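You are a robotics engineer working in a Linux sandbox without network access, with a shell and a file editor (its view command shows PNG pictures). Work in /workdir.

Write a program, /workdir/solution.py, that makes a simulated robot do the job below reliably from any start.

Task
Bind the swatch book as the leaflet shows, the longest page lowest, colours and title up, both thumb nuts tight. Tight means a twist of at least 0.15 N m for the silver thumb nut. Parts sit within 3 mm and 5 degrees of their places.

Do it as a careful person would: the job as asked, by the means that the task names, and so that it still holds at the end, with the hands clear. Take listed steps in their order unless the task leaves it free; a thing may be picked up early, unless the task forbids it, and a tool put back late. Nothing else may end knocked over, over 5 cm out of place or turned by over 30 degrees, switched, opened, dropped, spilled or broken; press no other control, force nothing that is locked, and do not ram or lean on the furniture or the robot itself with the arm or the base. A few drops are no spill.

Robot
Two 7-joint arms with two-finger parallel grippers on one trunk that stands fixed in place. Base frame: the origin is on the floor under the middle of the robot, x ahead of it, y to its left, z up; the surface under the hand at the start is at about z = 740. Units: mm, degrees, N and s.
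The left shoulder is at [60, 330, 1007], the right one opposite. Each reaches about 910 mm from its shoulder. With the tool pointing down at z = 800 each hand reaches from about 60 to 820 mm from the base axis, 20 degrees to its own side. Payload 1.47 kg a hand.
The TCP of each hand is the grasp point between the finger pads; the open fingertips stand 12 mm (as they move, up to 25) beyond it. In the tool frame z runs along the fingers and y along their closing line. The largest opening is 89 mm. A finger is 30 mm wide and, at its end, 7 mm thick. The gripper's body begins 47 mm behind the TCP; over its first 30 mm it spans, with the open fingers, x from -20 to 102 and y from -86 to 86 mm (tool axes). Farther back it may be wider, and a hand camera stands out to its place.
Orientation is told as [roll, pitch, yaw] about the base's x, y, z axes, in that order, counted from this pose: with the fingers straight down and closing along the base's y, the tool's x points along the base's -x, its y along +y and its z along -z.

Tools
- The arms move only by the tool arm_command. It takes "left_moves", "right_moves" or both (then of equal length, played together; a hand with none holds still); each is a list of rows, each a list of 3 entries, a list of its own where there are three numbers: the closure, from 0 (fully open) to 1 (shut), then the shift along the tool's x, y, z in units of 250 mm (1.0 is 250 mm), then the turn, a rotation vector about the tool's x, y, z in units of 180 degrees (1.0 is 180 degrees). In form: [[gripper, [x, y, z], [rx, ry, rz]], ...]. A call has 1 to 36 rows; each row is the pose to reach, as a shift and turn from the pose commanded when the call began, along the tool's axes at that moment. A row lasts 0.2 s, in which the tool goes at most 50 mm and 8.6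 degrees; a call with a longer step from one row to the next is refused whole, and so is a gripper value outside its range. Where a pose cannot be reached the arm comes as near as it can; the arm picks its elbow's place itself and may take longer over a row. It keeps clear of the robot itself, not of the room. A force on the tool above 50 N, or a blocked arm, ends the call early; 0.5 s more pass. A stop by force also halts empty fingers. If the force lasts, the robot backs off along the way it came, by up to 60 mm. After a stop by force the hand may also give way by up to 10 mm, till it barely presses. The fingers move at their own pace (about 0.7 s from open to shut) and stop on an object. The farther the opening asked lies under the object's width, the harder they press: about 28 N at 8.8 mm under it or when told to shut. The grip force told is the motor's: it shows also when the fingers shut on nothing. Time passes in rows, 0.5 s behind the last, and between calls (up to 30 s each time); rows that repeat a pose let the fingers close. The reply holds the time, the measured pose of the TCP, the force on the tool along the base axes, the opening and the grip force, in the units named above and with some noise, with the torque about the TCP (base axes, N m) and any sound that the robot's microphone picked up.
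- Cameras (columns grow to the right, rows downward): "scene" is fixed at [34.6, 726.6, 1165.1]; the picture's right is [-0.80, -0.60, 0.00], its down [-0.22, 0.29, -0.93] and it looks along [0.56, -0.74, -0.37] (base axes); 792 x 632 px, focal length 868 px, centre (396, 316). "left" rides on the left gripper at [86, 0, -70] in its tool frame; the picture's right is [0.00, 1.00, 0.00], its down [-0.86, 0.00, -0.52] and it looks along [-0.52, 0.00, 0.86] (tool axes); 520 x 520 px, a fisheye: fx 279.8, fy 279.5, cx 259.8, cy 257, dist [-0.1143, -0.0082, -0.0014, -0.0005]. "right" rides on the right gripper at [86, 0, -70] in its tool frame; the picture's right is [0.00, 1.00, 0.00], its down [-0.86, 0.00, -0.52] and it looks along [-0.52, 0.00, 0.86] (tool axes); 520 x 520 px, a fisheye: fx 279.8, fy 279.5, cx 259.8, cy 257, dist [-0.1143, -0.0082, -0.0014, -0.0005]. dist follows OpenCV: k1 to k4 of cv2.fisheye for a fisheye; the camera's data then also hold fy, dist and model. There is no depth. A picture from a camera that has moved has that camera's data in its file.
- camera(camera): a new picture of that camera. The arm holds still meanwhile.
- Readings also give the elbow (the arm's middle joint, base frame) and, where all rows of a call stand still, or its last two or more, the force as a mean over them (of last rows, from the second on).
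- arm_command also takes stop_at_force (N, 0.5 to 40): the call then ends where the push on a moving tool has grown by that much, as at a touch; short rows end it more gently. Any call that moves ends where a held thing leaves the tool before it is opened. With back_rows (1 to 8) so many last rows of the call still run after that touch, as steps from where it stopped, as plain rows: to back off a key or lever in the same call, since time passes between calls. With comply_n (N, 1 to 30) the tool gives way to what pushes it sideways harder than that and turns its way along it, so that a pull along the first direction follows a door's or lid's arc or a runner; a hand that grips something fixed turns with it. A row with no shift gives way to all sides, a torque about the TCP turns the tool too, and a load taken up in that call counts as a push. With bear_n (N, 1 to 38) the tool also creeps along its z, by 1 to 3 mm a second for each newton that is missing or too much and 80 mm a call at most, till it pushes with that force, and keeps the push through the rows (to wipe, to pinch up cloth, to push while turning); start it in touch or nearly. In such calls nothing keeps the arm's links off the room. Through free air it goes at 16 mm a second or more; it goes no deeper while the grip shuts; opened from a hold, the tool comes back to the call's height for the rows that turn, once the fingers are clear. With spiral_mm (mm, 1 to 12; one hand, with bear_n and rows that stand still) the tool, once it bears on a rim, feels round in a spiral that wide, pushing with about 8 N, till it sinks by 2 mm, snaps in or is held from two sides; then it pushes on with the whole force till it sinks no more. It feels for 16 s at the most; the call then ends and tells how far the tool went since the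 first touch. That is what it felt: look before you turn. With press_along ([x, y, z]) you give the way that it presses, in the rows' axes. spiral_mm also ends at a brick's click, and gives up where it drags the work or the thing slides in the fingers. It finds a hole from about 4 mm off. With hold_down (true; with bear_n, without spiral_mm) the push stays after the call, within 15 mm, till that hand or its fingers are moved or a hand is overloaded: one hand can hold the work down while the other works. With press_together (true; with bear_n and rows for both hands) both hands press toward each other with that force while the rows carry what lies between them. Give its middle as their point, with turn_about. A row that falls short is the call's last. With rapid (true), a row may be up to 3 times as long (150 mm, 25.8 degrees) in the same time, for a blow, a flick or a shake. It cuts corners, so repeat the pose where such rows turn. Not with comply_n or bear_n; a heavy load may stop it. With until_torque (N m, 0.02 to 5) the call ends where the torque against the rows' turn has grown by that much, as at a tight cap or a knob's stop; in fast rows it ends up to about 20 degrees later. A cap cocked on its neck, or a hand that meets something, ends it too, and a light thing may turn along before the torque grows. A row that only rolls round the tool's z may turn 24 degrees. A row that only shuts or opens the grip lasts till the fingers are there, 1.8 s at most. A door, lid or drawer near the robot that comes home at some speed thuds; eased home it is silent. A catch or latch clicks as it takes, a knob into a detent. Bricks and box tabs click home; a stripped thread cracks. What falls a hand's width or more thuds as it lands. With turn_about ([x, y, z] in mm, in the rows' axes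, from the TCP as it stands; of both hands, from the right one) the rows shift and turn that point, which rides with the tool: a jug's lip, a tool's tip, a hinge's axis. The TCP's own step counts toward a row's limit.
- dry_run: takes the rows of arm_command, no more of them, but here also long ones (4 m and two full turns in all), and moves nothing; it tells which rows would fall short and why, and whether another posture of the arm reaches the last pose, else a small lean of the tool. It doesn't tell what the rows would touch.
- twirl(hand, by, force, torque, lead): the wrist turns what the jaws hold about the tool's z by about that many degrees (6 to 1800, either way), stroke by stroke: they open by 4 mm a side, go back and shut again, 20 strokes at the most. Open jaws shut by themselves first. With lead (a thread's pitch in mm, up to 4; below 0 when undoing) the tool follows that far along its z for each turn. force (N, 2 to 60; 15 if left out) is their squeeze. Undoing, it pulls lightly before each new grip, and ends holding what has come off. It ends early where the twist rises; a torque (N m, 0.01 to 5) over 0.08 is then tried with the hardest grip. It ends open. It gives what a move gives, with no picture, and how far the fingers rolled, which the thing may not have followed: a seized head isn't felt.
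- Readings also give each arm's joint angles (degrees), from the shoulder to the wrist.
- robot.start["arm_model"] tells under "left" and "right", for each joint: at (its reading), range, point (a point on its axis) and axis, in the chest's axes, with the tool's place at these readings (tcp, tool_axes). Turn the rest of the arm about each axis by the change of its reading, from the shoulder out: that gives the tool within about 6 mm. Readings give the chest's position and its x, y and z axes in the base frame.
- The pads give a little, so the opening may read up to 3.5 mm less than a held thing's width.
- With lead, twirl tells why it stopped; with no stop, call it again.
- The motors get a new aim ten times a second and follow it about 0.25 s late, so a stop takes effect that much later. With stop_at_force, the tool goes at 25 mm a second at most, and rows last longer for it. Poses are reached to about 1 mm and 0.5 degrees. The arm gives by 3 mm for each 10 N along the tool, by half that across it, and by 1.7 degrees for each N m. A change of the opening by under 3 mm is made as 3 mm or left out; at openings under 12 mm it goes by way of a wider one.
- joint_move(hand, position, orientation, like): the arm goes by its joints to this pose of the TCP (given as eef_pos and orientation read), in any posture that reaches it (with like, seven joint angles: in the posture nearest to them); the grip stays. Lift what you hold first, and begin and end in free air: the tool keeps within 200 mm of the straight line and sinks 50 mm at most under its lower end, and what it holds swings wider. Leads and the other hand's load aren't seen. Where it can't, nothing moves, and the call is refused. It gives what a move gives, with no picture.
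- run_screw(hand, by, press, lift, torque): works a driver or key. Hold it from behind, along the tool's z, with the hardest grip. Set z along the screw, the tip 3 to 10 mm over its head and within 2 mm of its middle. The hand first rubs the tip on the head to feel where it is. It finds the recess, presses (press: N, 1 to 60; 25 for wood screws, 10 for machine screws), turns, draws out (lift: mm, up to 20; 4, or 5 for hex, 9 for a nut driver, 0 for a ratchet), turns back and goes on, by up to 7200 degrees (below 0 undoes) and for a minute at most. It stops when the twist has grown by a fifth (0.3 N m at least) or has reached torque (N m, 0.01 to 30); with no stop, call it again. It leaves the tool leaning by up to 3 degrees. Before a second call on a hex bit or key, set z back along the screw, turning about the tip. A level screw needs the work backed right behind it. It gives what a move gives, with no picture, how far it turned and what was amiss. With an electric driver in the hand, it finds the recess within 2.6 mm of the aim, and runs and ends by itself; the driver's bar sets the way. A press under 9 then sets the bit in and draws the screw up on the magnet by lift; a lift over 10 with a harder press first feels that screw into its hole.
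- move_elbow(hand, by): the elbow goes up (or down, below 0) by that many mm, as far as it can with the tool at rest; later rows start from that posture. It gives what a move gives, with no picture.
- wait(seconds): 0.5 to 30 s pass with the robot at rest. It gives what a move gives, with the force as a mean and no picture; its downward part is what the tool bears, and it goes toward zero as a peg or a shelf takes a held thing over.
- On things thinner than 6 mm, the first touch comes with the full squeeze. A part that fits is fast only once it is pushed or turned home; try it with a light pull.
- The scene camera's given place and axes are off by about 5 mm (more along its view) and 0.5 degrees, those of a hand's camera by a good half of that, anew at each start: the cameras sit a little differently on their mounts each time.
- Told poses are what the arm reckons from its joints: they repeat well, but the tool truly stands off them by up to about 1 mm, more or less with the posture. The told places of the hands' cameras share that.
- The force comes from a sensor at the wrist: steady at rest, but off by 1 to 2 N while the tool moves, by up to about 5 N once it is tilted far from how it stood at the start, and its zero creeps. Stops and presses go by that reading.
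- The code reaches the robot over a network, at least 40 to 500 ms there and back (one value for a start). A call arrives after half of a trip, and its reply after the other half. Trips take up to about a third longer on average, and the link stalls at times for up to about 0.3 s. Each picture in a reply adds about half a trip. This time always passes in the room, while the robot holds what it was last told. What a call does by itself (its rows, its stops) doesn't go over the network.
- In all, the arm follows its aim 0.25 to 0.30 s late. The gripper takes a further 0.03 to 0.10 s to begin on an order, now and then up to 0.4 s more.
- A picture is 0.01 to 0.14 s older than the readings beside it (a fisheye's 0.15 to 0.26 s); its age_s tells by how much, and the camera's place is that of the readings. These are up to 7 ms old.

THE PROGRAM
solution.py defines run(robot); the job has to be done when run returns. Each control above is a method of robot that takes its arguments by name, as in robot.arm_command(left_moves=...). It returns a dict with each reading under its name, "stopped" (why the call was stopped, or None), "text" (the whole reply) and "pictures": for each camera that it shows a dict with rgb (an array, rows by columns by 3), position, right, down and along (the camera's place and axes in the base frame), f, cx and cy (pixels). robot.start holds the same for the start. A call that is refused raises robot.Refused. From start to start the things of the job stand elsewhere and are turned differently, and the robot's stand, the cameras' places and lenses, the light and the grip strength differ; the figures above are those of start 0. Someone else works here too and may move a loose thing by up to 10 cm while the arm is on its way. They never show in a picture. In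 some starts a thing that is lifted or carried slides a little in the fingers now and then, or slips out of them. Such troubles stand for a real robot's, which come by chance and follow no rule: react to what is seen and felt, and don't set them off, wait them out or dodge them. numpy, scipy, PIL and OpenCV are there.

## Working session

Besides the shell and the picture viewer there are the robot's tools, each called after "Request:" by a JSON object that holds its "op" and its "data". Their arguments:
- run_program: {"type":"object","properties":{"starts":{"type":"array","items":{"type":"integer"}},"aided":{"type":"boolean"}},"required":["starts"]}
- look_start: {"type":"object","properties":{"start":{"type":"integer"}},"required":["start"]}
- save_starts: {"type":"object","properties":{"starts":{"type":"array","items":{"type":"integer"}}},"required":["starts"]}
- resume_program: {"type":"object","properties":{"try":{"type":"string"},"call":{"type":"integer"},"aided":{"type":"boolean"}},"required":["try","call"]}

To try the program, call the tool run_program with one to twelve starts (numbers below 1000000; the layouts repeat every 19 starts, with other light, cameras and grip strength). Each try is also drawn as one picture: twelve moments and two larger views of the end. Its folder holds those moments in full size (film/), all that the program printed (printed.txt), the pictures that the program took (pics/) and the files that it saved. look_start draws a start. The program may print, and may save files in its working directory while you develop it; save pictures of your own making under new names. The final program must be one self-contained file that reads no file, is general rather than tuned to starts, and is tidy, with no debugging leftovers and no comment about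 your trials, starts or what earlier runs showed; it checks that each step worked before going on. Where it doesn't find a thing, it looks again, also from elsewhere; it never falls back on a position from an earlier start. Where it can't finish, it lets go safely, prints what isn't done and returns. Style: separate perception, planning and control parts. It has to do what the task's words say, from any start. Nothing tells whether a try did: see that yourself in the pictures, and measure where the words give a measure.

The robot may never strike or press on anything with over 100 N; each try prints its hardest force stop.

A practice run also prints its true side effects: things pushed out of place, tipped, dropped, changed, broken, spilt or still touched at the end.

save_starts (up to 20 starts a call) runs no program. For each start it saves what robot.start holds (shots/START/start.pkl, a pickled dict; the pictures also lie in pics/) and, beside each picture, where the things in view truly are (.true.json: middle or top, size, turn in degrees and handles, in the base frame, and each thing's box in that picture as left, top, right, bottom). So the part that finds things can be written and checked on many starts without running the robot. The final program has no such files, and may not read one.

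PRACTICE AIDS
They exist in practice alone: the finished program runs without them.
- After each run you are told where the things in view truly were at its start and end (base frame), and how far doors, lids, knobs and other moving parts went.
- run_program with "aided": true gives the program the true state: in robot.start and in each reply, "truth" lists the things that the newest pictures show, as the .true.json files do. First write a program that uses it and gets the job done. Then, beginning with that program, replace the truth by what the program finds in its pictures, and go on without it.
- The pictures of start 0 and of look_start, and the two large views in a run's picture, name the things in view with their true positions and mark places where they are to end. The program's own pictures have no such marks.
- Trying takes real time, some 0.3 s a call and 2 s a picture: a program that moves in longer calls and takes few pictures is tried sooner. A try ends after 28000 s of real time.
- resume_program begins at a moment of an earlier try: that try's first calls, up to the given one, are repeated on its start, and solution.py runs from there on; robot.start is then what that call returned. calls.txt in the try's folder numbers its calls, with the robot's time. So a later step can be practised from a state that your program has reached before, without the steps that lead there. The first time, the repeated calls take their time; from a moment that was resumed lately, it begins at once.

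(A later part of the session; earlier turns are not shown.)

Request:
{"op": "run_program", "data": {"starts": [95,96,98,99,100,101,102,105,107,109,110,112], "aided": true}}

```text
start 95: the program ran to its end; ended at 1503 s after 842 calls; force stops 0; side effects: none; picture: runs/015_start95/film.png
truly, at the start (base frame, mm): blue swatch page middle [612.0, 275.0, 760.0], turned -80.0 degrees; teal swatch page middle [512.0, -142.0, 760.0], turned -85.0 degrees; orange swatch page middle [601.0, -130.0, 760.0], turned -81.0 degrees; pink swatch page middle [523.0, 263.0, 760.0], turned -84.0 degrees; black book cover middle [680.0, -119.0, 761.0], turned -83.0 degrees; silver thumb nut middle [671.0, 306.0, 755.0], turned -129.0 degrees; silver thumb nut middle [395.0, 175.0, 748.0], turned 153.0 degrees; swatch book back middle [576.0, 68.0, 763.0], turned -82.0 degrees; grey project board middle [569.0, 67.0, 749.0], turned -82.0 degrees
truly, at the end (base frame, mm): blue swatch page middle [573.0, 71.0, 755.0], turned -82.0 degrees; teal swatch page middle [577.0, 72.0, 758.0], turned -81.0 degrees; orange swatch page middle [582.0, 73.0, 761.0], turned -81.0 degrees; pink swatch page middle [585.0, 72.0, 764.0], turned -82.0 degrees; black book cover middle [589.0, 74.0, 768.0], turned -82.0 degrees; silver thumb nut middle [589.0, -146.0, 760.0], turned 135.0 degrees; silver thumb nut middle [627.0, 382.0, 755.0], turned 179.0 degrees; swatch book back middle [570.0, 70.0, 763.0], turned -82.0 degrees; grey project board middle [564.0, 70.0, 749.0], turned -82.0 degrees; swatch book leaflet middle [848.0, 92.0, 873.0], turned -82.0 degrees; black hand wheel middle [541.0, 837.0, 782.0], turned -93.0 degrees; beech feed block middle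 [419.0, 849.0, 765.0], turned -54.0 degrees
CAP
of the fingers | To nut: the nut isn't where it was | To drop: the thumb nut slipped out of the fingers | To drop: the thumb nut slipped out of the fingers | To nut: the nut isn't where it was | To drop: the thumb nut slipped out of the fingers | To drop: the thumb nut slipped out of the fingers | To drop: the thumb nut slipped out of the fingers | To drop: the thumb nut slipped out of the fingers [842 calls, 1500.7 s, real 2459]

start 96: the program ran to its end; ended at 1505 s after 778 calls; force stops 0; side effects: none; picture: runs/015_start96/film.png
truly, at the start (base frame, mm): blue swatch page middle [646.0, 297.0, 760.0], turned -75.0 degrees; teal swatch page middle [582.0, -128.0, 760.0], turned -80.0 degrees; orange swatch page middle [670.0, -108.0, 760.0], turned -76.0 degrees; pink swatch page middle [558.0, 277.0, 760.0], turned -79.0 degrees; black book cover middle [748.0, -90.0, 761.0], turned -78.0 degrees; silver thumb nut middle [682.0, 185.0, 755.0], turned -13.0 degrees; silver thumb nut middle [518.0, 216.0, 755.0], turned -160.0 degrees; swatch book back middle [628.0, 88.0, 763.0], turned -77.0 degrees; grey project board middle [621.0, 86.0, 749.0], turned -77.0 degrees
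truly, at the end (base frame, mm): blue swatch page middle [631.0, 88.0, 755.0], turned -77.0 degrees; teal swatch page middle [635.0, 88.0, 758.0], turned -77.0 degrees; orange swatch page middle [639.0, 90.0, 761.0], turned -77.0 degrees; pink swatch page middle [643.0, 90.0, 764.0], turned -77.0 degrees; black book cover middle [648.0, 91.0, 768.0], turned -77.0 degrees; silver thumb nut middle [561.0, 17.0, 755.0], turned -68.0 degrees; grey project board middle [621.0, 86.0, 749.0], turned -77.0 degrees; swatch book back middle [628.0, 87.0, 763.0], turned -77.0 degrees; swatch book leaflet middle [889.0, 239.0, 873.0], turned -77.0 degrees
CAP
b nut slipped out of the fingers | To drop: the thumb nut slipped out of the fingers | To drop: the thumb nut slipped out of the fingers | To nut: the nut isn't where it was | To drop: the thumb nut slipped out of the fingers | To drop: the thumb nut slipped out of the fingers | To nut: the left arm fell short | To drop: the thumb nut slipped out of the fingers | To nut: the nut isn't where it was [778 calls, 1503.6 s, real 2422]

start 98: the program ran to its end; ended at 1505 s after 804 calls; force stops 0; side effects: none; picture: runs/015_start98/film.png
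truly, at the start (base frame, mm): blue swatch page middle [550.0, 139.0, 760.0], turned -95.0 degrees; teal swatch page middle [350.0, -241.0, 760.0], turned -100.0 degrees; orange swatch page middle [440.0, -251.0, 760.0], turned -96.0 degrees; pink swatch page middle [461.0, 149.0, 760.0], turned -99.0 degrees; black book cover middle [519.0, -260.0, 761.0], turned -98.0 degrees; silver thumb nut middle [432.0, 283.0, 755.0], turned -161.0 degrees; silver thumb nut middle [556.0, -90.0, 755.0], turned -152.0 degrees; swatch book back middle [464.0, -52.0, 763.0], turned -97.0 degrees; grey project board middle [458.0, -52.0, 749.0], turned -97.0 degrees
truly, at the end (base frame, mm): blue swatch page middle [470.0, -52.0, 755.0], turned -97.0 degrees; teal swatch page middle [411.0, -114.0, 755.0], turned -100.0 degrees; orange swatch page middle [440.0, -251.0, 760.0], turned -96.0 degrees; pink swatch page middle [461.0, 149.0, 760.0], turned -99.0 degrees; black book cover middle [519.0, -260.0, 761.0], turned -98.0 degrees; silver thumb nut middle [526.0, -381.0, 760.0], turned -70.0 degrees; silver thumb nut middle [362.0, -151.0, 755.0], turned 57.0 degrees; grey project board middle [458.0, -52.0, 749.0], turned -97.0 degrees; swatch book back middle [465.0, -52.0, 763.0], turned -97.0 degrees; beech feed block middle [507.0, 729.0, 765.0], turned -94.0 degrees; black bearing clamp middle [496.0, 811.0, 748.0], turned -93.0 degrees; silver bearing block middle [502.0, 860.0, 759.0], turned -96.0 degrees; swatch book leaflet middle [758.0, -52.0, 873.0], turned -97.0 degrees
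CAP
p: the thumb nut slipped out of the fingers | To nut: the right arm fell short | To nut: the fingers met something beside the thumb nut | To nut: the fingers met something beside the thumb nut | To drop: the thumb nut slipped out of the fingers | To drop: the thumb nut slipped out of the fingers | To drop: the thumb nut slipped out of the fingers | To drop: the thumb nut slipped out of the fingers [804 calls, 1503.4 s, real 2330]

start 99: the program ran to its end; ended at 1503 s after 768 calls; force stops 0; side effects: none; picture: runs/015_start99/film.png
truly, at the start (base frame, mm): blue swatch page middle [631.0, 275.0, 760.0], turned -77.0 degrees; teal swatch page middle [552.0, -147.0, 760.0], turned -82.0 degrees; orange swatch page middle [640.0, -130.0, 760.0], turned -78.0 degrees; pink swatch page middle [542.0, 258.0, 760.0], turned -81.0 degrees; black book cover middle [719.0, -116.0, 761.0], turned -80.0 degrees; silver thumb nut middle [536.0, -12.0, 755.0], turned 40.0 degrees; silver thumb nut middle [726.0, 160.0, 755.0], turned -43.0 degrees; swatch book back middle [605.0, 67.0, 763.0], turned -79.0 degrees; grey project board middle [598.0, 66.0, 749.0], turned -79.0 degrees
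truly, at the end (base frame, mm): blue swatch page middle [608.0, 67.0, 755.0], turned -79.0 degrees; teal swatch page middle [612.0, 68.0, 758.0], turned -79.0 degrees; orange swatch page middle [616.0, 68.0, 761.0], turned -79.0 degrees; pink swatch page middle [619.0, 69.0, 764.0], turned -79.0 degrees; black book cover middle [623.0, 71.0, 768.0], turned -80.0 degrees; silver thumb nut middle [547.0, -156.0, 760.0], turned -152.0 degrees; silver thumb nut middle [656.0, 21.0, 760.0], turned 102.0 degrees; grey project board middle [598.0, 65.0, 749.0], turned -79.0 degrees; swatch book back middle [604.0, 67.0, 763.0], turned -79.0 degrees; black hand wheel middle [532.0, 832.0, 782.0], turned -90.0 degrees; beech feed block middle [416.0, 826.0, 765.0], turned -76.0 degrees; swatch book leaflet middle [881.0, 151.0, 873.0], turned -81.0 degrees
CAP
 To drop: the thumb nut slipped out of the fingers | To nut: the left arm fell short | To nut: the thumb nut slipped out of the fingers | To drop: the thumb nut slipped out of the fingers | To drop: the thumb nut slipped out of the fingers | To drop: the thumb nut slipped out of the fingers | To drop: the thumb nut slipped out of the fingers | To nut: the fingers met something beside the thumb nut [768 calls, 1501.0 s, real 2373]

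start 100: the program ran to its end; ended at 1508 s after 894 calls; force stops 0; side effects: none; picture: runs/015_start100/film.png
truly, at the start (base frame, mm): blue swatch page middle [579.0, 269.0, 760.0], turned -81.0 degrees; teal swatch page middle [477.0, -148.0, 760.0], turned -86.0 degrees; orange swatch page middle [566.0, -136.0, 760.0], turned -82.0 degrees; pink swatch page middle [490.0, 257.0, 760.0], turned -85.0 degrees; black book cover middle [645.0, -126.0, 761.0], turned -84.0 degrees; silver thumb nut middle [411.0, 135.0, 755.0], turned 150.0 degrees; silver thumb nut middle [366.0, 211.0, 755.0], turned 165.0 degrees; swatch book back middle [542.0, 62.0, 763.0], turned -83.0 degrees; grey project board middle [535.0, 61.0, 749.0], turned -83.0 degrees
truly, at the end (base frame, mm): blue swatch page middle [546.0, 63.0, 755.0], turned -83.0 degrees; teal swatch page middle [549.0, 63.0, 758.0], turned -83.0 degrees; orange swatch page middle [553.0, 64.0, 761.0], turned -83.0 degrees; pink swatch page middle [557.0, 64.0, 764.0], turned -83.0 degrees; black book cover middle [561.0, 65.0, 768.0], turned -83.0 degrees; silver thumb nut middle [593.0, 10.0, 760.0], turned 97.0 degrees; silver thumb nut middle [545.0, 146.0, 760.0], turned -172.0 degrees; swatch book back middle [541.0, 61.0, 763.0], turned -83.0 degrees; grey project board middle [535.0, 61.0, 749.0], turned -83.0 degrees; swatch book leaflet middle [815.0, 12.0, 873.0], turned -80.0 degrees
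CAP
 the thumb nut slipped out of the fingers | To nut: the nut isn't where it was | To drop: the thumb nut slipped out of the fingers | To drop: the thumb nut slipped out of the fingers | To nut: the fingers met something beside the thumb nut | To drop: the thumb nut slipped out of the fingers | To drop: the thumb nut slipped out of the fingers | To nut: the fingers met something beside the thumb nut [894 calls, 1503.3 s, real 2454]

start 101: the program ran to its end; ended at 1207 s after 665 calls; force stops 0; side effects: none; picture: runs/015_start101/film.png
truly, at the start (base frame, mm): blue swatch page middle [731.0, 126.0, 760.0], turned -96.0 degrees; teal swatch page middle [524.0, -250.0, 760.0], turned -101.0 degrees; orange swatch page middle [613.0, -262.0, 760.0], turned -97.0 degrees; pink swatch page middle [641.0, 138.0, 760.0], turned -100.0 degrees; black book cover middle [692.0, -273.0, 761.0], turned -99.0 degrees; silver thumb nut middle [712.0, -42.0, 755.0], turned 77.0 degrees; silver thumb nut middle [553.0, 1.0, 755.0], turned -122.0 degrees; beech feed block middle [699.0, 716.0, 765.0], turned -95.0 degrees; black bearing clamp middle [690.0, 798.0, 748.0], turned -94.0 degrees; silver bearing block middle [697.0, 848.0, 759.0], turned -97.0 degrees; black hand wheel middle [811.0, 686.0, 782.0], turned -108.0 degrees; teal side frame middle [703.0, 897.0, 758.0], turned -100.0 degrees; swatch book back middle [641.0, -64.0, 763.0], turned -98.0 degrees; grey project board middle [635.0, -63.0, 749.0], turned -98.0 degrees; parts rest middle [823.0, 775.0, 751.0], turned -98.0 degrees
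truly, at the end (base frame, mm): blue swatch page middle [644.0, -65.0, 755.0], turned -98.0 degrees; teal swatch page middle [649.0, -66.0, 758.0], turned -98.0 degrees; orange swatch page middle [652.0, -65.0, 761.0], turned -98.0 degrees; pink swatch page middle [656.0, -66.0, 764.0], turned -98.0 degrees; black book cover middle [660.0, -66.0, 768.0], turned -98.0 degrees; silver thumb nut middle [553.0, -338.0, 760.0], turned 123.0 degrees; silver thumb nut middle [565.0, -358.0, 755.0], turned 77.0 degrees; swatch book back middle [641.0, -64.0, 763.0], turned -98.0 degrees; grey project board middle [635.0, -63.0, 749.0], turned -98.0 degrees
thing beside the thumb nut | To drop: the thumb nut slipped out of the fingers | To nut: the nut isn't where it was | To nut: the fingers met something beside the thumb nut | To nut: the fingers met something beside the thumb nut | To nut: the fingers met something beside the thumb nut | To nut: the fingers met something beside the thumb nut | To nut: the fingers met something beside the thumb nut [665 calls, 1206.5 s, real 1975]

start 102: the program ran to its end; ended at 1504 s after 817 calls; force stops 0; side effects: none; picture: runs/015_start102/film.png
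truly, at the start (base frame, mm): blue swatch page middle [534.0, 173.0, 760.0], turned -92.0 degrees; teal swatch page middle [348.0, -214.0, 760.0], turned -97.0 degrees; orange swatch page middle [438.0, -221.0, 760.0], turned -93.0 degrees; pink swatch page middle [444.0, 180.0, 760.0], turned -96.0 degrees; black book cover middle [518.0, -227.0, 761.0], turned -95.0 degrees; silver thumb nut middle [310.0, 245.0, 750.0], turned 119.0 degrees; silver thumb nut middle [308.0, -29.0, 755.0], turned -154.0 degrees; swatch book back middle [455.0, -21.0, 763.0], turned -94.0 degrees; grey project board middle [448.0, -21.0, 749.0], turned -94.0 degrees; swatch book leaflet middle [732.0, -78.0, 873.0], turned -96.0 degrees
truly, at the end (base frame, mm): blue swatch page middle [458.0, -22.0, 755.0], turned -95.0 degrees; teal swatch page middle [462.0, -22.0, 758.0], turned -94.0 degrees; orange swatch page middle [466.0, -22.0, 761.0], turned -94.0 degrees; pink swatch page middle [471.0, -23.0, 764.0], turned -95.0 degrees; black book cover middle [425.0, -52.0, 759.0], turned -90.0 degrees; silver thumb nut middle [340.0, -305.0, 755.0], turned 86.0 degrees; silver thumb nut middle [552.0, -9.0, 755.0], turned -178.0 degrees; swatch book back middle [455.0, -21.0, 763.0], turned -95.0 degrees; grey project board middle [448.0, -21.0, 749.0], turned -94.0 degrees; swatch book leaflet middle [732.0, -78.0, 873.0], turned -96.0 degrees; beech feed block middle [469.0, 761.0, 765.0], turned -91.0 degrees; black bearing clamp middle [455.0, 842.0, 748.0], turned -91.0 degrees; silver bearing block middle [459.0, 892.0, 759.0], turned -94.0 degrees
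CAP
drop: the thumb nut slipped out of the fingers | To drop: the thumb nut slipped out of the fingers | To nut: the nut isn't where it was | To drop: the thumb nut slipped out of the fingers | To drop: the thumb nut slipped out of the fingers | To drop: the thumb nut slipped out of the fingers | To nut: the fingers met something beside the thumb nut | To drop: the thumb nut slipped out of the fingers [817 calls, 1502.2 s, real 2434]

start 105: the program ran to its end; ended at 1074 s after 517 calls; force stops 0; side effects: none; picture: runs/015_start105/film.png
truly, at the start (base frame, mm): blue swatch page middle [505.0, 235.0, 760.0], turned -82.0 degrees; teal swatch page middle [394.0, -179.0, 760.0], turned -87.0 degrees; orange swatch page middle [484.0, -170.0, 760.0], turned -83.0 degrees; pink swatch page middle [416.0, 225.0, 760.0], turned -86.0 degrees; black book cover middle [563.0, -161.0, 761.0], turned -85.0 degrees; silver thumb nut middle [366.0, 32.0, 755.0], turned 139.0 degrees; silver thumb nut middle [402.0, -65.0, 755.0], turned -39.0 degrees; swatch book back middle [464.0, 29.0, 763.0], turned -84.0 degrees; grey project board middle [457.0, 29.0, 749.0], turned -84.0 degrees; swatch book leaflet middle [721.0, 89.0, 873.0], turned -85.0 degrees
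truly, at the end (base frame, mm): blue swatch page middle [468.0, 29.0, 755.0], turned -83.0 degrees; teal swatch page middle [471.0, 29.0, 758.0], turned -84.0 degrees; orange swatch page middle [476.0, 30.0, 761.0], turned -84.0 degrees; pink swatch page middle [479.0, 31.0, 764.0], turned -84.0 degrees; black book cover middle [483.0, 31.0, 768.0], turned -84.0 degrees; silver thumb nut middle [406.0, 77.0, 755.0], turned -1.0 degrees; silver thumb nut middle [523.0, 5.0, 758.0], turned -165.0 degrees; swatch book leaflet middle [721.0, 89.0, 873.0], turned -85.0 degrees; swatch book back middle [464.0, 29.0, 763.0], turned -84.0 degrees; grey project board middle [457.0, 29.0, 749.0], turned -84.0 degrees
slipped out of the fingers | To nut: the nut isn't where it was | To drop: the thumb nut slipped out of the fingers | To nut: the fingers met something beside the thumb nut | To nut: the fingers met something beside the thumb nut | To nut: the fingers met something beside the thumb nut | To nut: the fingers met something beside the thumb nut | To nut: the fingers met something beside the thumb nut [517 calls, 1074.2 s, real 1755]

start 107: the program ran to its end; ended at 1504 s after 765 calls; force stops 0; side effects: book board is still touched; book nut1 is still touched; picture: runs/015_start107/film.png
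truly, at the start (base frame, mm): blue swatch page middle [582.0, 337.0, 760.0], turned -77.0 degrees; teal swatch page middle [507.0, -85.0, 760.0], turned -82.0 degrees; orange swatch page middle [595.0, -68.0, 760.0], turned -78.0 degrees; pink swatch page middle [494.0, 320.0, 760.0], turned -81.0 degrees; black book cover middle [673.0, -52.0, 761.0], turned -80.0 degrees; silver thumb nut middle [395.0, 110.0, 751.0], turned 129.0 degrees; silver thumb nut middle [644.0, 367.0, 755.0], turned 20.0 degrees; swatch book back middle [558.0, 129.0, 763.0], turned -79.0 degrees; grey project board middle [552.0, 128.0, 749.0], turned -79.0 degrees
truly, at the end (base frame, mm): blue swatch page middle [562.0, 129.0, 755.0], turned -79.0 degrees; teal swatch page middle [567.0, 130.0, 758.0], turned -79.0 degrees; orange swatch page middle [570.0, 130.0, 761.0], turned -79.0 degrees; pink swatch page middle [516.0, 140.0, 754.0], turned -79.0 degrees; black book cover middle [673.0, -52.0, 761.0], turned -80.0 degrees; silver thumb nut middle [541.0, 145.0, 769.0], turned -156.0 degrees; silver thumb nut middle [546.0, 448.0, 762.0], turned -121.0 degrees; swatch book back middle [558.0, 129.0, 763.0], turned -79.0 degrees; grey project board middle [552.0, 128.0, 749.0], turned -79.0 degrees; swatch book leaflet middle [825.0, 173.0, 873.0], turned -81.0 degrees; cream t-shirt middle [771.0, -786.0, 770.0], its own corners (two of the hem, then the upper outer ends) [[722.0, -813.0, 741.0], [722.0, -749.0, 741.0], [735.0, -696.0, 741.0], [818.0, -795.0, 741.0]], the middle of its top edge [750.0, -738.0, 773.0], 22% lying open
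CAP
op: the thumb nut slipped out of the fingers | To drop: the thumb nut slipped out of the fingers | To drop: the thumb nut slipped out of the fingers | To drop: the thumb nut slipped out of the fingers | To drop: the thumb nut slipped out of the fingers | To nut: the fingers met something beside the thumb nut | To nut: the left arm fell short | To nut: the fingers met something beside the thumb nut [765 calls, 1500.2 s, real 2307]

start 109: the program ran to its end; ended at 1502 s after 780 calls; force stops 0; side effects: none; picture: runs/015_start109/film.png
truly, at the start (base frame, mm): blue swatch page middle [643.0, 167.0, 760.0], turned -90.0 degrees; teal swatch page middle [477.0, -229.0, 760.0], turned -95.0 degrees; orange swatch page middle [567.0, -231.0, 760.0], turned -91.0 degrees; pink swatch page middle [553.0, 170.0, 760.0], turned -94.0 degrees; black book cover middle [647.0, -233.0, 761.0], turned -93.0 degrees; silver thumb nut middle [435.0, 275.0, 755.0], turned 4.0 degrees; silver thumb nut middle [449.0, 108.0, 755.0], turned 25.0 degrees; swatch book back middle [574.0, -31.0, 763.0], turned -92.0 degrees; grey project board middle [568.0, -31.0, 749.0], turned -92.0 degrees
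truly, at the end (base frame, mm): blue swatch page middle [582.0, -29.0, 755.0], turned -94.0 degrees; teal swatch page middle [587.0, -28.0, 758.0], turned -94.0 degrees; orange swatch page middle [591.0, -28.0, 761.0], turned -94.0 degrees; pink swatch page middle [595.0, -29.0, 764.0], turned -94.0 degrees; black book cover middle [599.0, -29.0, 768.0], turned -94.0 degrees; silver thumb nut middle [464.0, -236.0, 755.0], turned -91.0 degrees; grey project board middle [568.0, -31.0, 749.0], turned -92.0 degrees; swatch book back middle [579.0, -27.0, 763.0], turned -94.0 degrees; beech feed block middle [549.0, 751.0, 765.0], turned -89.0 degrees; black bearing clamp middle [531.0, 831.0, 748.0], turned -88.0 degrees; silver bearing block middle [532.0, 881.0, 759.0], turned -91.0 degrees; swatch book leaflet middle [842.0, -15.0, 873.0], turned -89.0 degrees
CAP
of the fingers | To nut: the nut isn't where it was | To drop: the thumb nut slipped out of the fingers | To drop: the thumb nut slipped out of the fingers | To drop: the thumb nut slipped out of the fingers | To drop: the thumb nut slipped out of the fingers | To nut: the nut isn't where it was | To drop: the thumb nut slipped out of the fingers | To drop: the thumb nut slipped out of the fingers [780 calls, 1500.4 s, real 2402]

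start 110: the program ran to its end; ended at 1504 s after 811 calls; force stops 0; side effects: none; picture: runs/015_start110/film.png
truly, at the start (base frame, mm): blue swatch page middle [524.0, 214.0, 760.0], turned -86.0 degrees; teal swatch page middle [383.0, -191.0, 760.0], turned -91.0 degrees; orange swatch page middle [473.0, -188.0, 760.0], turned -87.0 degrees; pink swatch page middle [434.0, 211.0, 760.0], turned -90.0 degrees; black book cover middle [553.0, -185.0, 761.0], turned -89.0 degrees; silver thumb nut middle [372.0, 290.0, 755.0], turned 37.0 degrees; silver thumb nut middle [388.0, 71.0, 755.0], turned 26.0 degrees; swatch book back middle [467.0, 12.0, 763.0], turned -88.0 degrees; grey project board middle [461.0, 12.0, 749.0], turned -88.0 degrees; swatch book leaflet middle [750.0, 34.0, 873.0], turned -87.0 degrees
truly, at the end (base frame, mm): blue swatch page middle [471.0, 12.0, 755.0], turned -88.0 degrees; teal swatch page middle [476.0, 12.0, 758.0], turned -88.0 degrees; orange swatch page middle [480.0, 12.0, 761.0], turned -88.0 degrees; pink swatch page middle [483.0, 12.0, 764.0], turned -88.0 degrees; black book cover middle [488.0, 12.0, 768.0], turned -88.0 degrees; silver thumb nut middle [428.0, -60.0, 759.0], turned 102.0 degrees; silver thumb nut middle [549.0, -283.0, 760.0], turned 89.0 degrees; black hand wheel middle [510.0, 780.0, 782.0], turned -99.0 degrees; beech feed block middle [394.0, 791.0, 765.0], turned -85.0 degrees; swatch book back middle [468.0, 12.0, 763.0], turned -88.0 degrees; grey project board middle [461.0, 12.0, 749.0], turned -88.0 degrees; swatch book leaflet middle [750.0, 34.0, 873.0], turned -87.0 degrees; parts rest middle [506.0, 870.0, 751.0], turned -88.0 degrees; black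 bearing clamp middle [371.0, 871.0, 748.0], turned -85.0 degrees; white bed plate middle [528.0, 896.0, 765.0], turned 2.0 degrees
CAP
ingers | To drop: the thumb nut slipped out of the fingers | To drop: the thumb nut slipped out of the fingers | To drop: the thumb nut slipped out of the fingers | To nut: the nut isn't where it was | To drop: the thumb nut slipped out of the fingers | To nut: the right arm fell short | To nut: the fingers met something beside the thumb nut | To nut: the fingers met something beside the thumb nut [811 calls, 1503.1 s, real 2404]

start 112: the program ran to its end; ended at 1507 s after 856 calls; force stops 0; side effects: none; picture: runs/015_start112/film.png
truly, at the start (base frame, mm): blue swatch page middle [639.0, 270.0, 760.0], turned -84.0 degrees; teal swatch page middle [512.0, -140.0, 760.0], turned -89.0 degrees; orange swatch page middle [602.0, -133.0, 760.0], turned -85.0 degrees; pink swatch page middle [549.0, 264.0, 760.0], turned -88.0 degrees; black book cover middle [682.0, -128.0, 761.0], turned -87.0 degrees; silver thumb nut middle [479.0, 63.0, 755.0], turned 22.0 degrees; silver thumb nut middle [672.0, -8.0, 755.0], turned -115.0 degrees; swatch book back middle [590.0, 66.0, 763.0], turned -86.0 degrees; grey project board middle [583.0, 66.0, 749.0], turned -86.0 degrees
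truly, at the end (base frame, mm): blue swatch page middle [594.0, 67.0, 755.0], turned -86.0 degrees; teal swatch page middle [599.0, 67.0, 758.0], turned -86.0 degrees; orange swatch page middle [603.0, 67.0, 761.0], turned -86.0 degrees; pink swatch page middle [607.0, 68.0, 764.0], turned -86.0 degrees; black book cover middle [611.0, 68.0, 768.0], turned -86.0 degrees; silver thumb nut middle [538.0, 119.0, 758.0], turned 55.0 degrees; silver thumb nut middle [537.0, 17.0, 755.0], turned -100.0 degrees; swatch book back middle [591.0, 67.0, 763.0], turned -86.0 degrees; grey project board middle [584.0, 66.0, 749.0], turned -86.0 degrees; swatch book leaflet middle [869.0, 56.0, 873.0], turned -87.0 degrees
CAP
| To drop: the thumb nut slipped out of the fingers | To drop: the thumb nut slipped out of the fingers | To drop: the thumb nut slipped out of the fingers | To drop: the thumb nut slipped out of the fingers | To drop: the thumb nut slipped out of the fingers | To drop: the thumb nut slipped out of the fingers | To drop: the thumb nut slipped out of the fingers | To nut: the nut isn't where it was [856 calls, 1506.0 s, real 2374]
```

```bash
cd /workdir/dev && ls -la && wc -l p*.py && cat build.sh && cat says.sh lg.sh && ls /workdir
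```

```text
total 273588
drwxr-xr-x 3 agent agent      4096 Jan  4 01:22 .
drwxr-xr-x 9 agent agent      4096 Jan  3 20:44 ..
-rw-r--r-- 1 agent agent      1238 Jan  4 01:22 a.py
-rw-r--r-- 1 agent agent       256 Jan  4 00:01 b.py
drwxr-xr-x 2 agent agent      4096 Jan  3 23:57 bak
-rw-r--r-- 1 agent agent      2045 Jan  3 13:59 base.py
-rwxr-xr-x 1 agent agent       337 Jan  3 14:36 build.sh
-rw-r--r-- 1 agent agent      1665 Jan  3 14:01 cam.py
-rw-r--r-- 1 agent agent      3121 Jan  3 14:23 corr.pkl
-rw-r--r-- 1 agent agent       474 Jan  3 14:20 data.py
-rw-r--r-- 1 agent agent      1607 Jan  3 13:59 e1.py
-rw-r--r-- 1 agent agent      2194 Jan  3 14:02 e2.py
-rw-r--r-- 1 agent agent      1423 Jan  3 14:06 e3.py
-rw-r--r-- 1 agent agent      2228 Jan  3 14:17 e4.py
-rw-r--r-- 1 agent agent       435 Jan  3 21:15 ed.py
-rwxr-xr-x 1 agent agent       538 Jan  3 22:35 lg.sh
-rw-r--r-- 1 agent agent      1207 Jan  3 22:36 mkres.py
-rw-r--r-- 1 agent agent      4670 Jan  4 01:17 nut3d.py
-rw-r--r-- 1 agent agent 278502788 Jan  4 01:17 nutsets.pkl
-rw-r--r-- 1 agent agent       798 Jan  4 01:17 nutsets.py
-rw-r--r-- 1 agent agent      6080 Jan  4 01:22 p0_geometry.py
-rw-r--r-- 1 agent agent     27597 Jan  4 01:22 p1_perception.py
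-rw-r--r-- 1 agent agent     13602 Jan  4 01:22 p2_planning.py
-rw-r--r-- 1 agent agent     28400 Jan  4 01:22 p3_control.py
-rw-r--r-- 1 agent agent      2356 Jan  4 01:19 rp.py
-rwxr-xr-x 1 agent agent       249 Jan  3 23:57 says.sh
-rw-r--r-- 1 agent agent       888 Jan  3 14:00 sheet.py
-rw-r--r-- 1 agent agent       503 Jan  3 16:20 t1.py
-rw-r--r-- 1 agent agent       825 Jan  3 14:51 t2.py
-rw-r--r-- 1 agent agent      2164 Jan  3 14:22 t_cal.py
-rw-r--r-- 1 agent agent      1656 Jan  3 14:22 t_cal2.py
-rw-r--r-- 1 agent agent      1107 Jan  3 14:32 t_col.py
-rw-r--r-- 1 agent agent       716 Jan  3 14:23 t_cov.py
-rw-r--r-- 1 agent agent      1535 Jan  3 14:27 t_lay.py
-rw-r--r-- 1 agent agent       686 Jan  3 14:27 t_nut0.py
-rw-r--r-- 1 agent agent      1442 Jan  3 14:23 t_parts.py
-rw-r--r-- 1 agent agent      1719 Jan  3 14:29 t_search.py
-rw-r--r-- 1 agent agent       482 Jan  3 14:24 t_sv.py
-rw-r--r-- 1 agent agent      1755 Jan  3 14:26 t_title.py
-rw-r--r-- 1 agent agent   1393050 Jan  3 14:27 title.pkl
-rw-r--r-- 1 agent agent      1036 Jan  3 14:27 title.txt
-rw-r--r-- 1 agent agent      4206 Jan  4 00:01 wrap.py
-rw-r--r-- 1 agent agent      1004 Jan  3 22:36 x_base.py
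-rw-r--r-- 1 agent agent      2485 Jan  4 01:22 x_drop.py
-rw-r--r-- 1 agent agent       469 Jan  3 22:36 x_step.py
  176 p0_geometry.py
  530 p1_perception.py
  300 p2_planning.py
  617 p3_control.py
 1623 total
#!/bin/bash
# build.sh [final | extra dev files]
cd /workdir/dev
if [ "$1" = final ]; then cat p0_geometry.py p1_perception.py p2_planning.py p3_control.py > ../solution.py
else cat p0_geometry.py p1_perception.py p2_planning.py p3_control.py wrap.py "$@" > ../solution.py; fi
python -m py_compile ../solution.py && wc -l ../solution.py
#!/bin/bash
for f in /workdir/runs/$1/log.txt; do echo "== $(basename $(dirname $f))"; awk '/^#[0-9]+ /{n=substr($1,2)+0} /SAY|REFUSED/{print n": "substr($0,1,130)} /HEARD/{print n": "substr($0,index($0,"HEARD"),100)}' $f | grep -v "is bound"; done
#!/bin/bash
# lg.sh RUN FROM TO [pattern]: condensed log between two call numbers
f=$(ls -d /workdir/runs/$1)/log.txt
awk -v a=$2 -v b=$3 '/^#[0-9]+ /{n=substr($1,2)+0} n>=a&&n<=b' $f | grep -v genexpr | grep -E "${4:-^   =|SAY|STOP|REFUSED|Error|twirl}" | sed -E "s/ doubt \[[^]]*\]//; s/ [0-9.]+s$//; s/\{'stop_at_force': [0-9.]+\} //; s/: the force on the tool changed.*//; s/ \((left|right) hand\)//; s/, / /g; s/<(fasten|thread)//; s/\{'bear_n.*\}//; s/move<travel<//; s/ t([0-9]+)\.[0-9]\/[0-9]+/ t\1/; s/ +$//" | cut -c1-${W:-200}
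__pycache__
dev
pics
runs
shots
solution.py
start0
v
```

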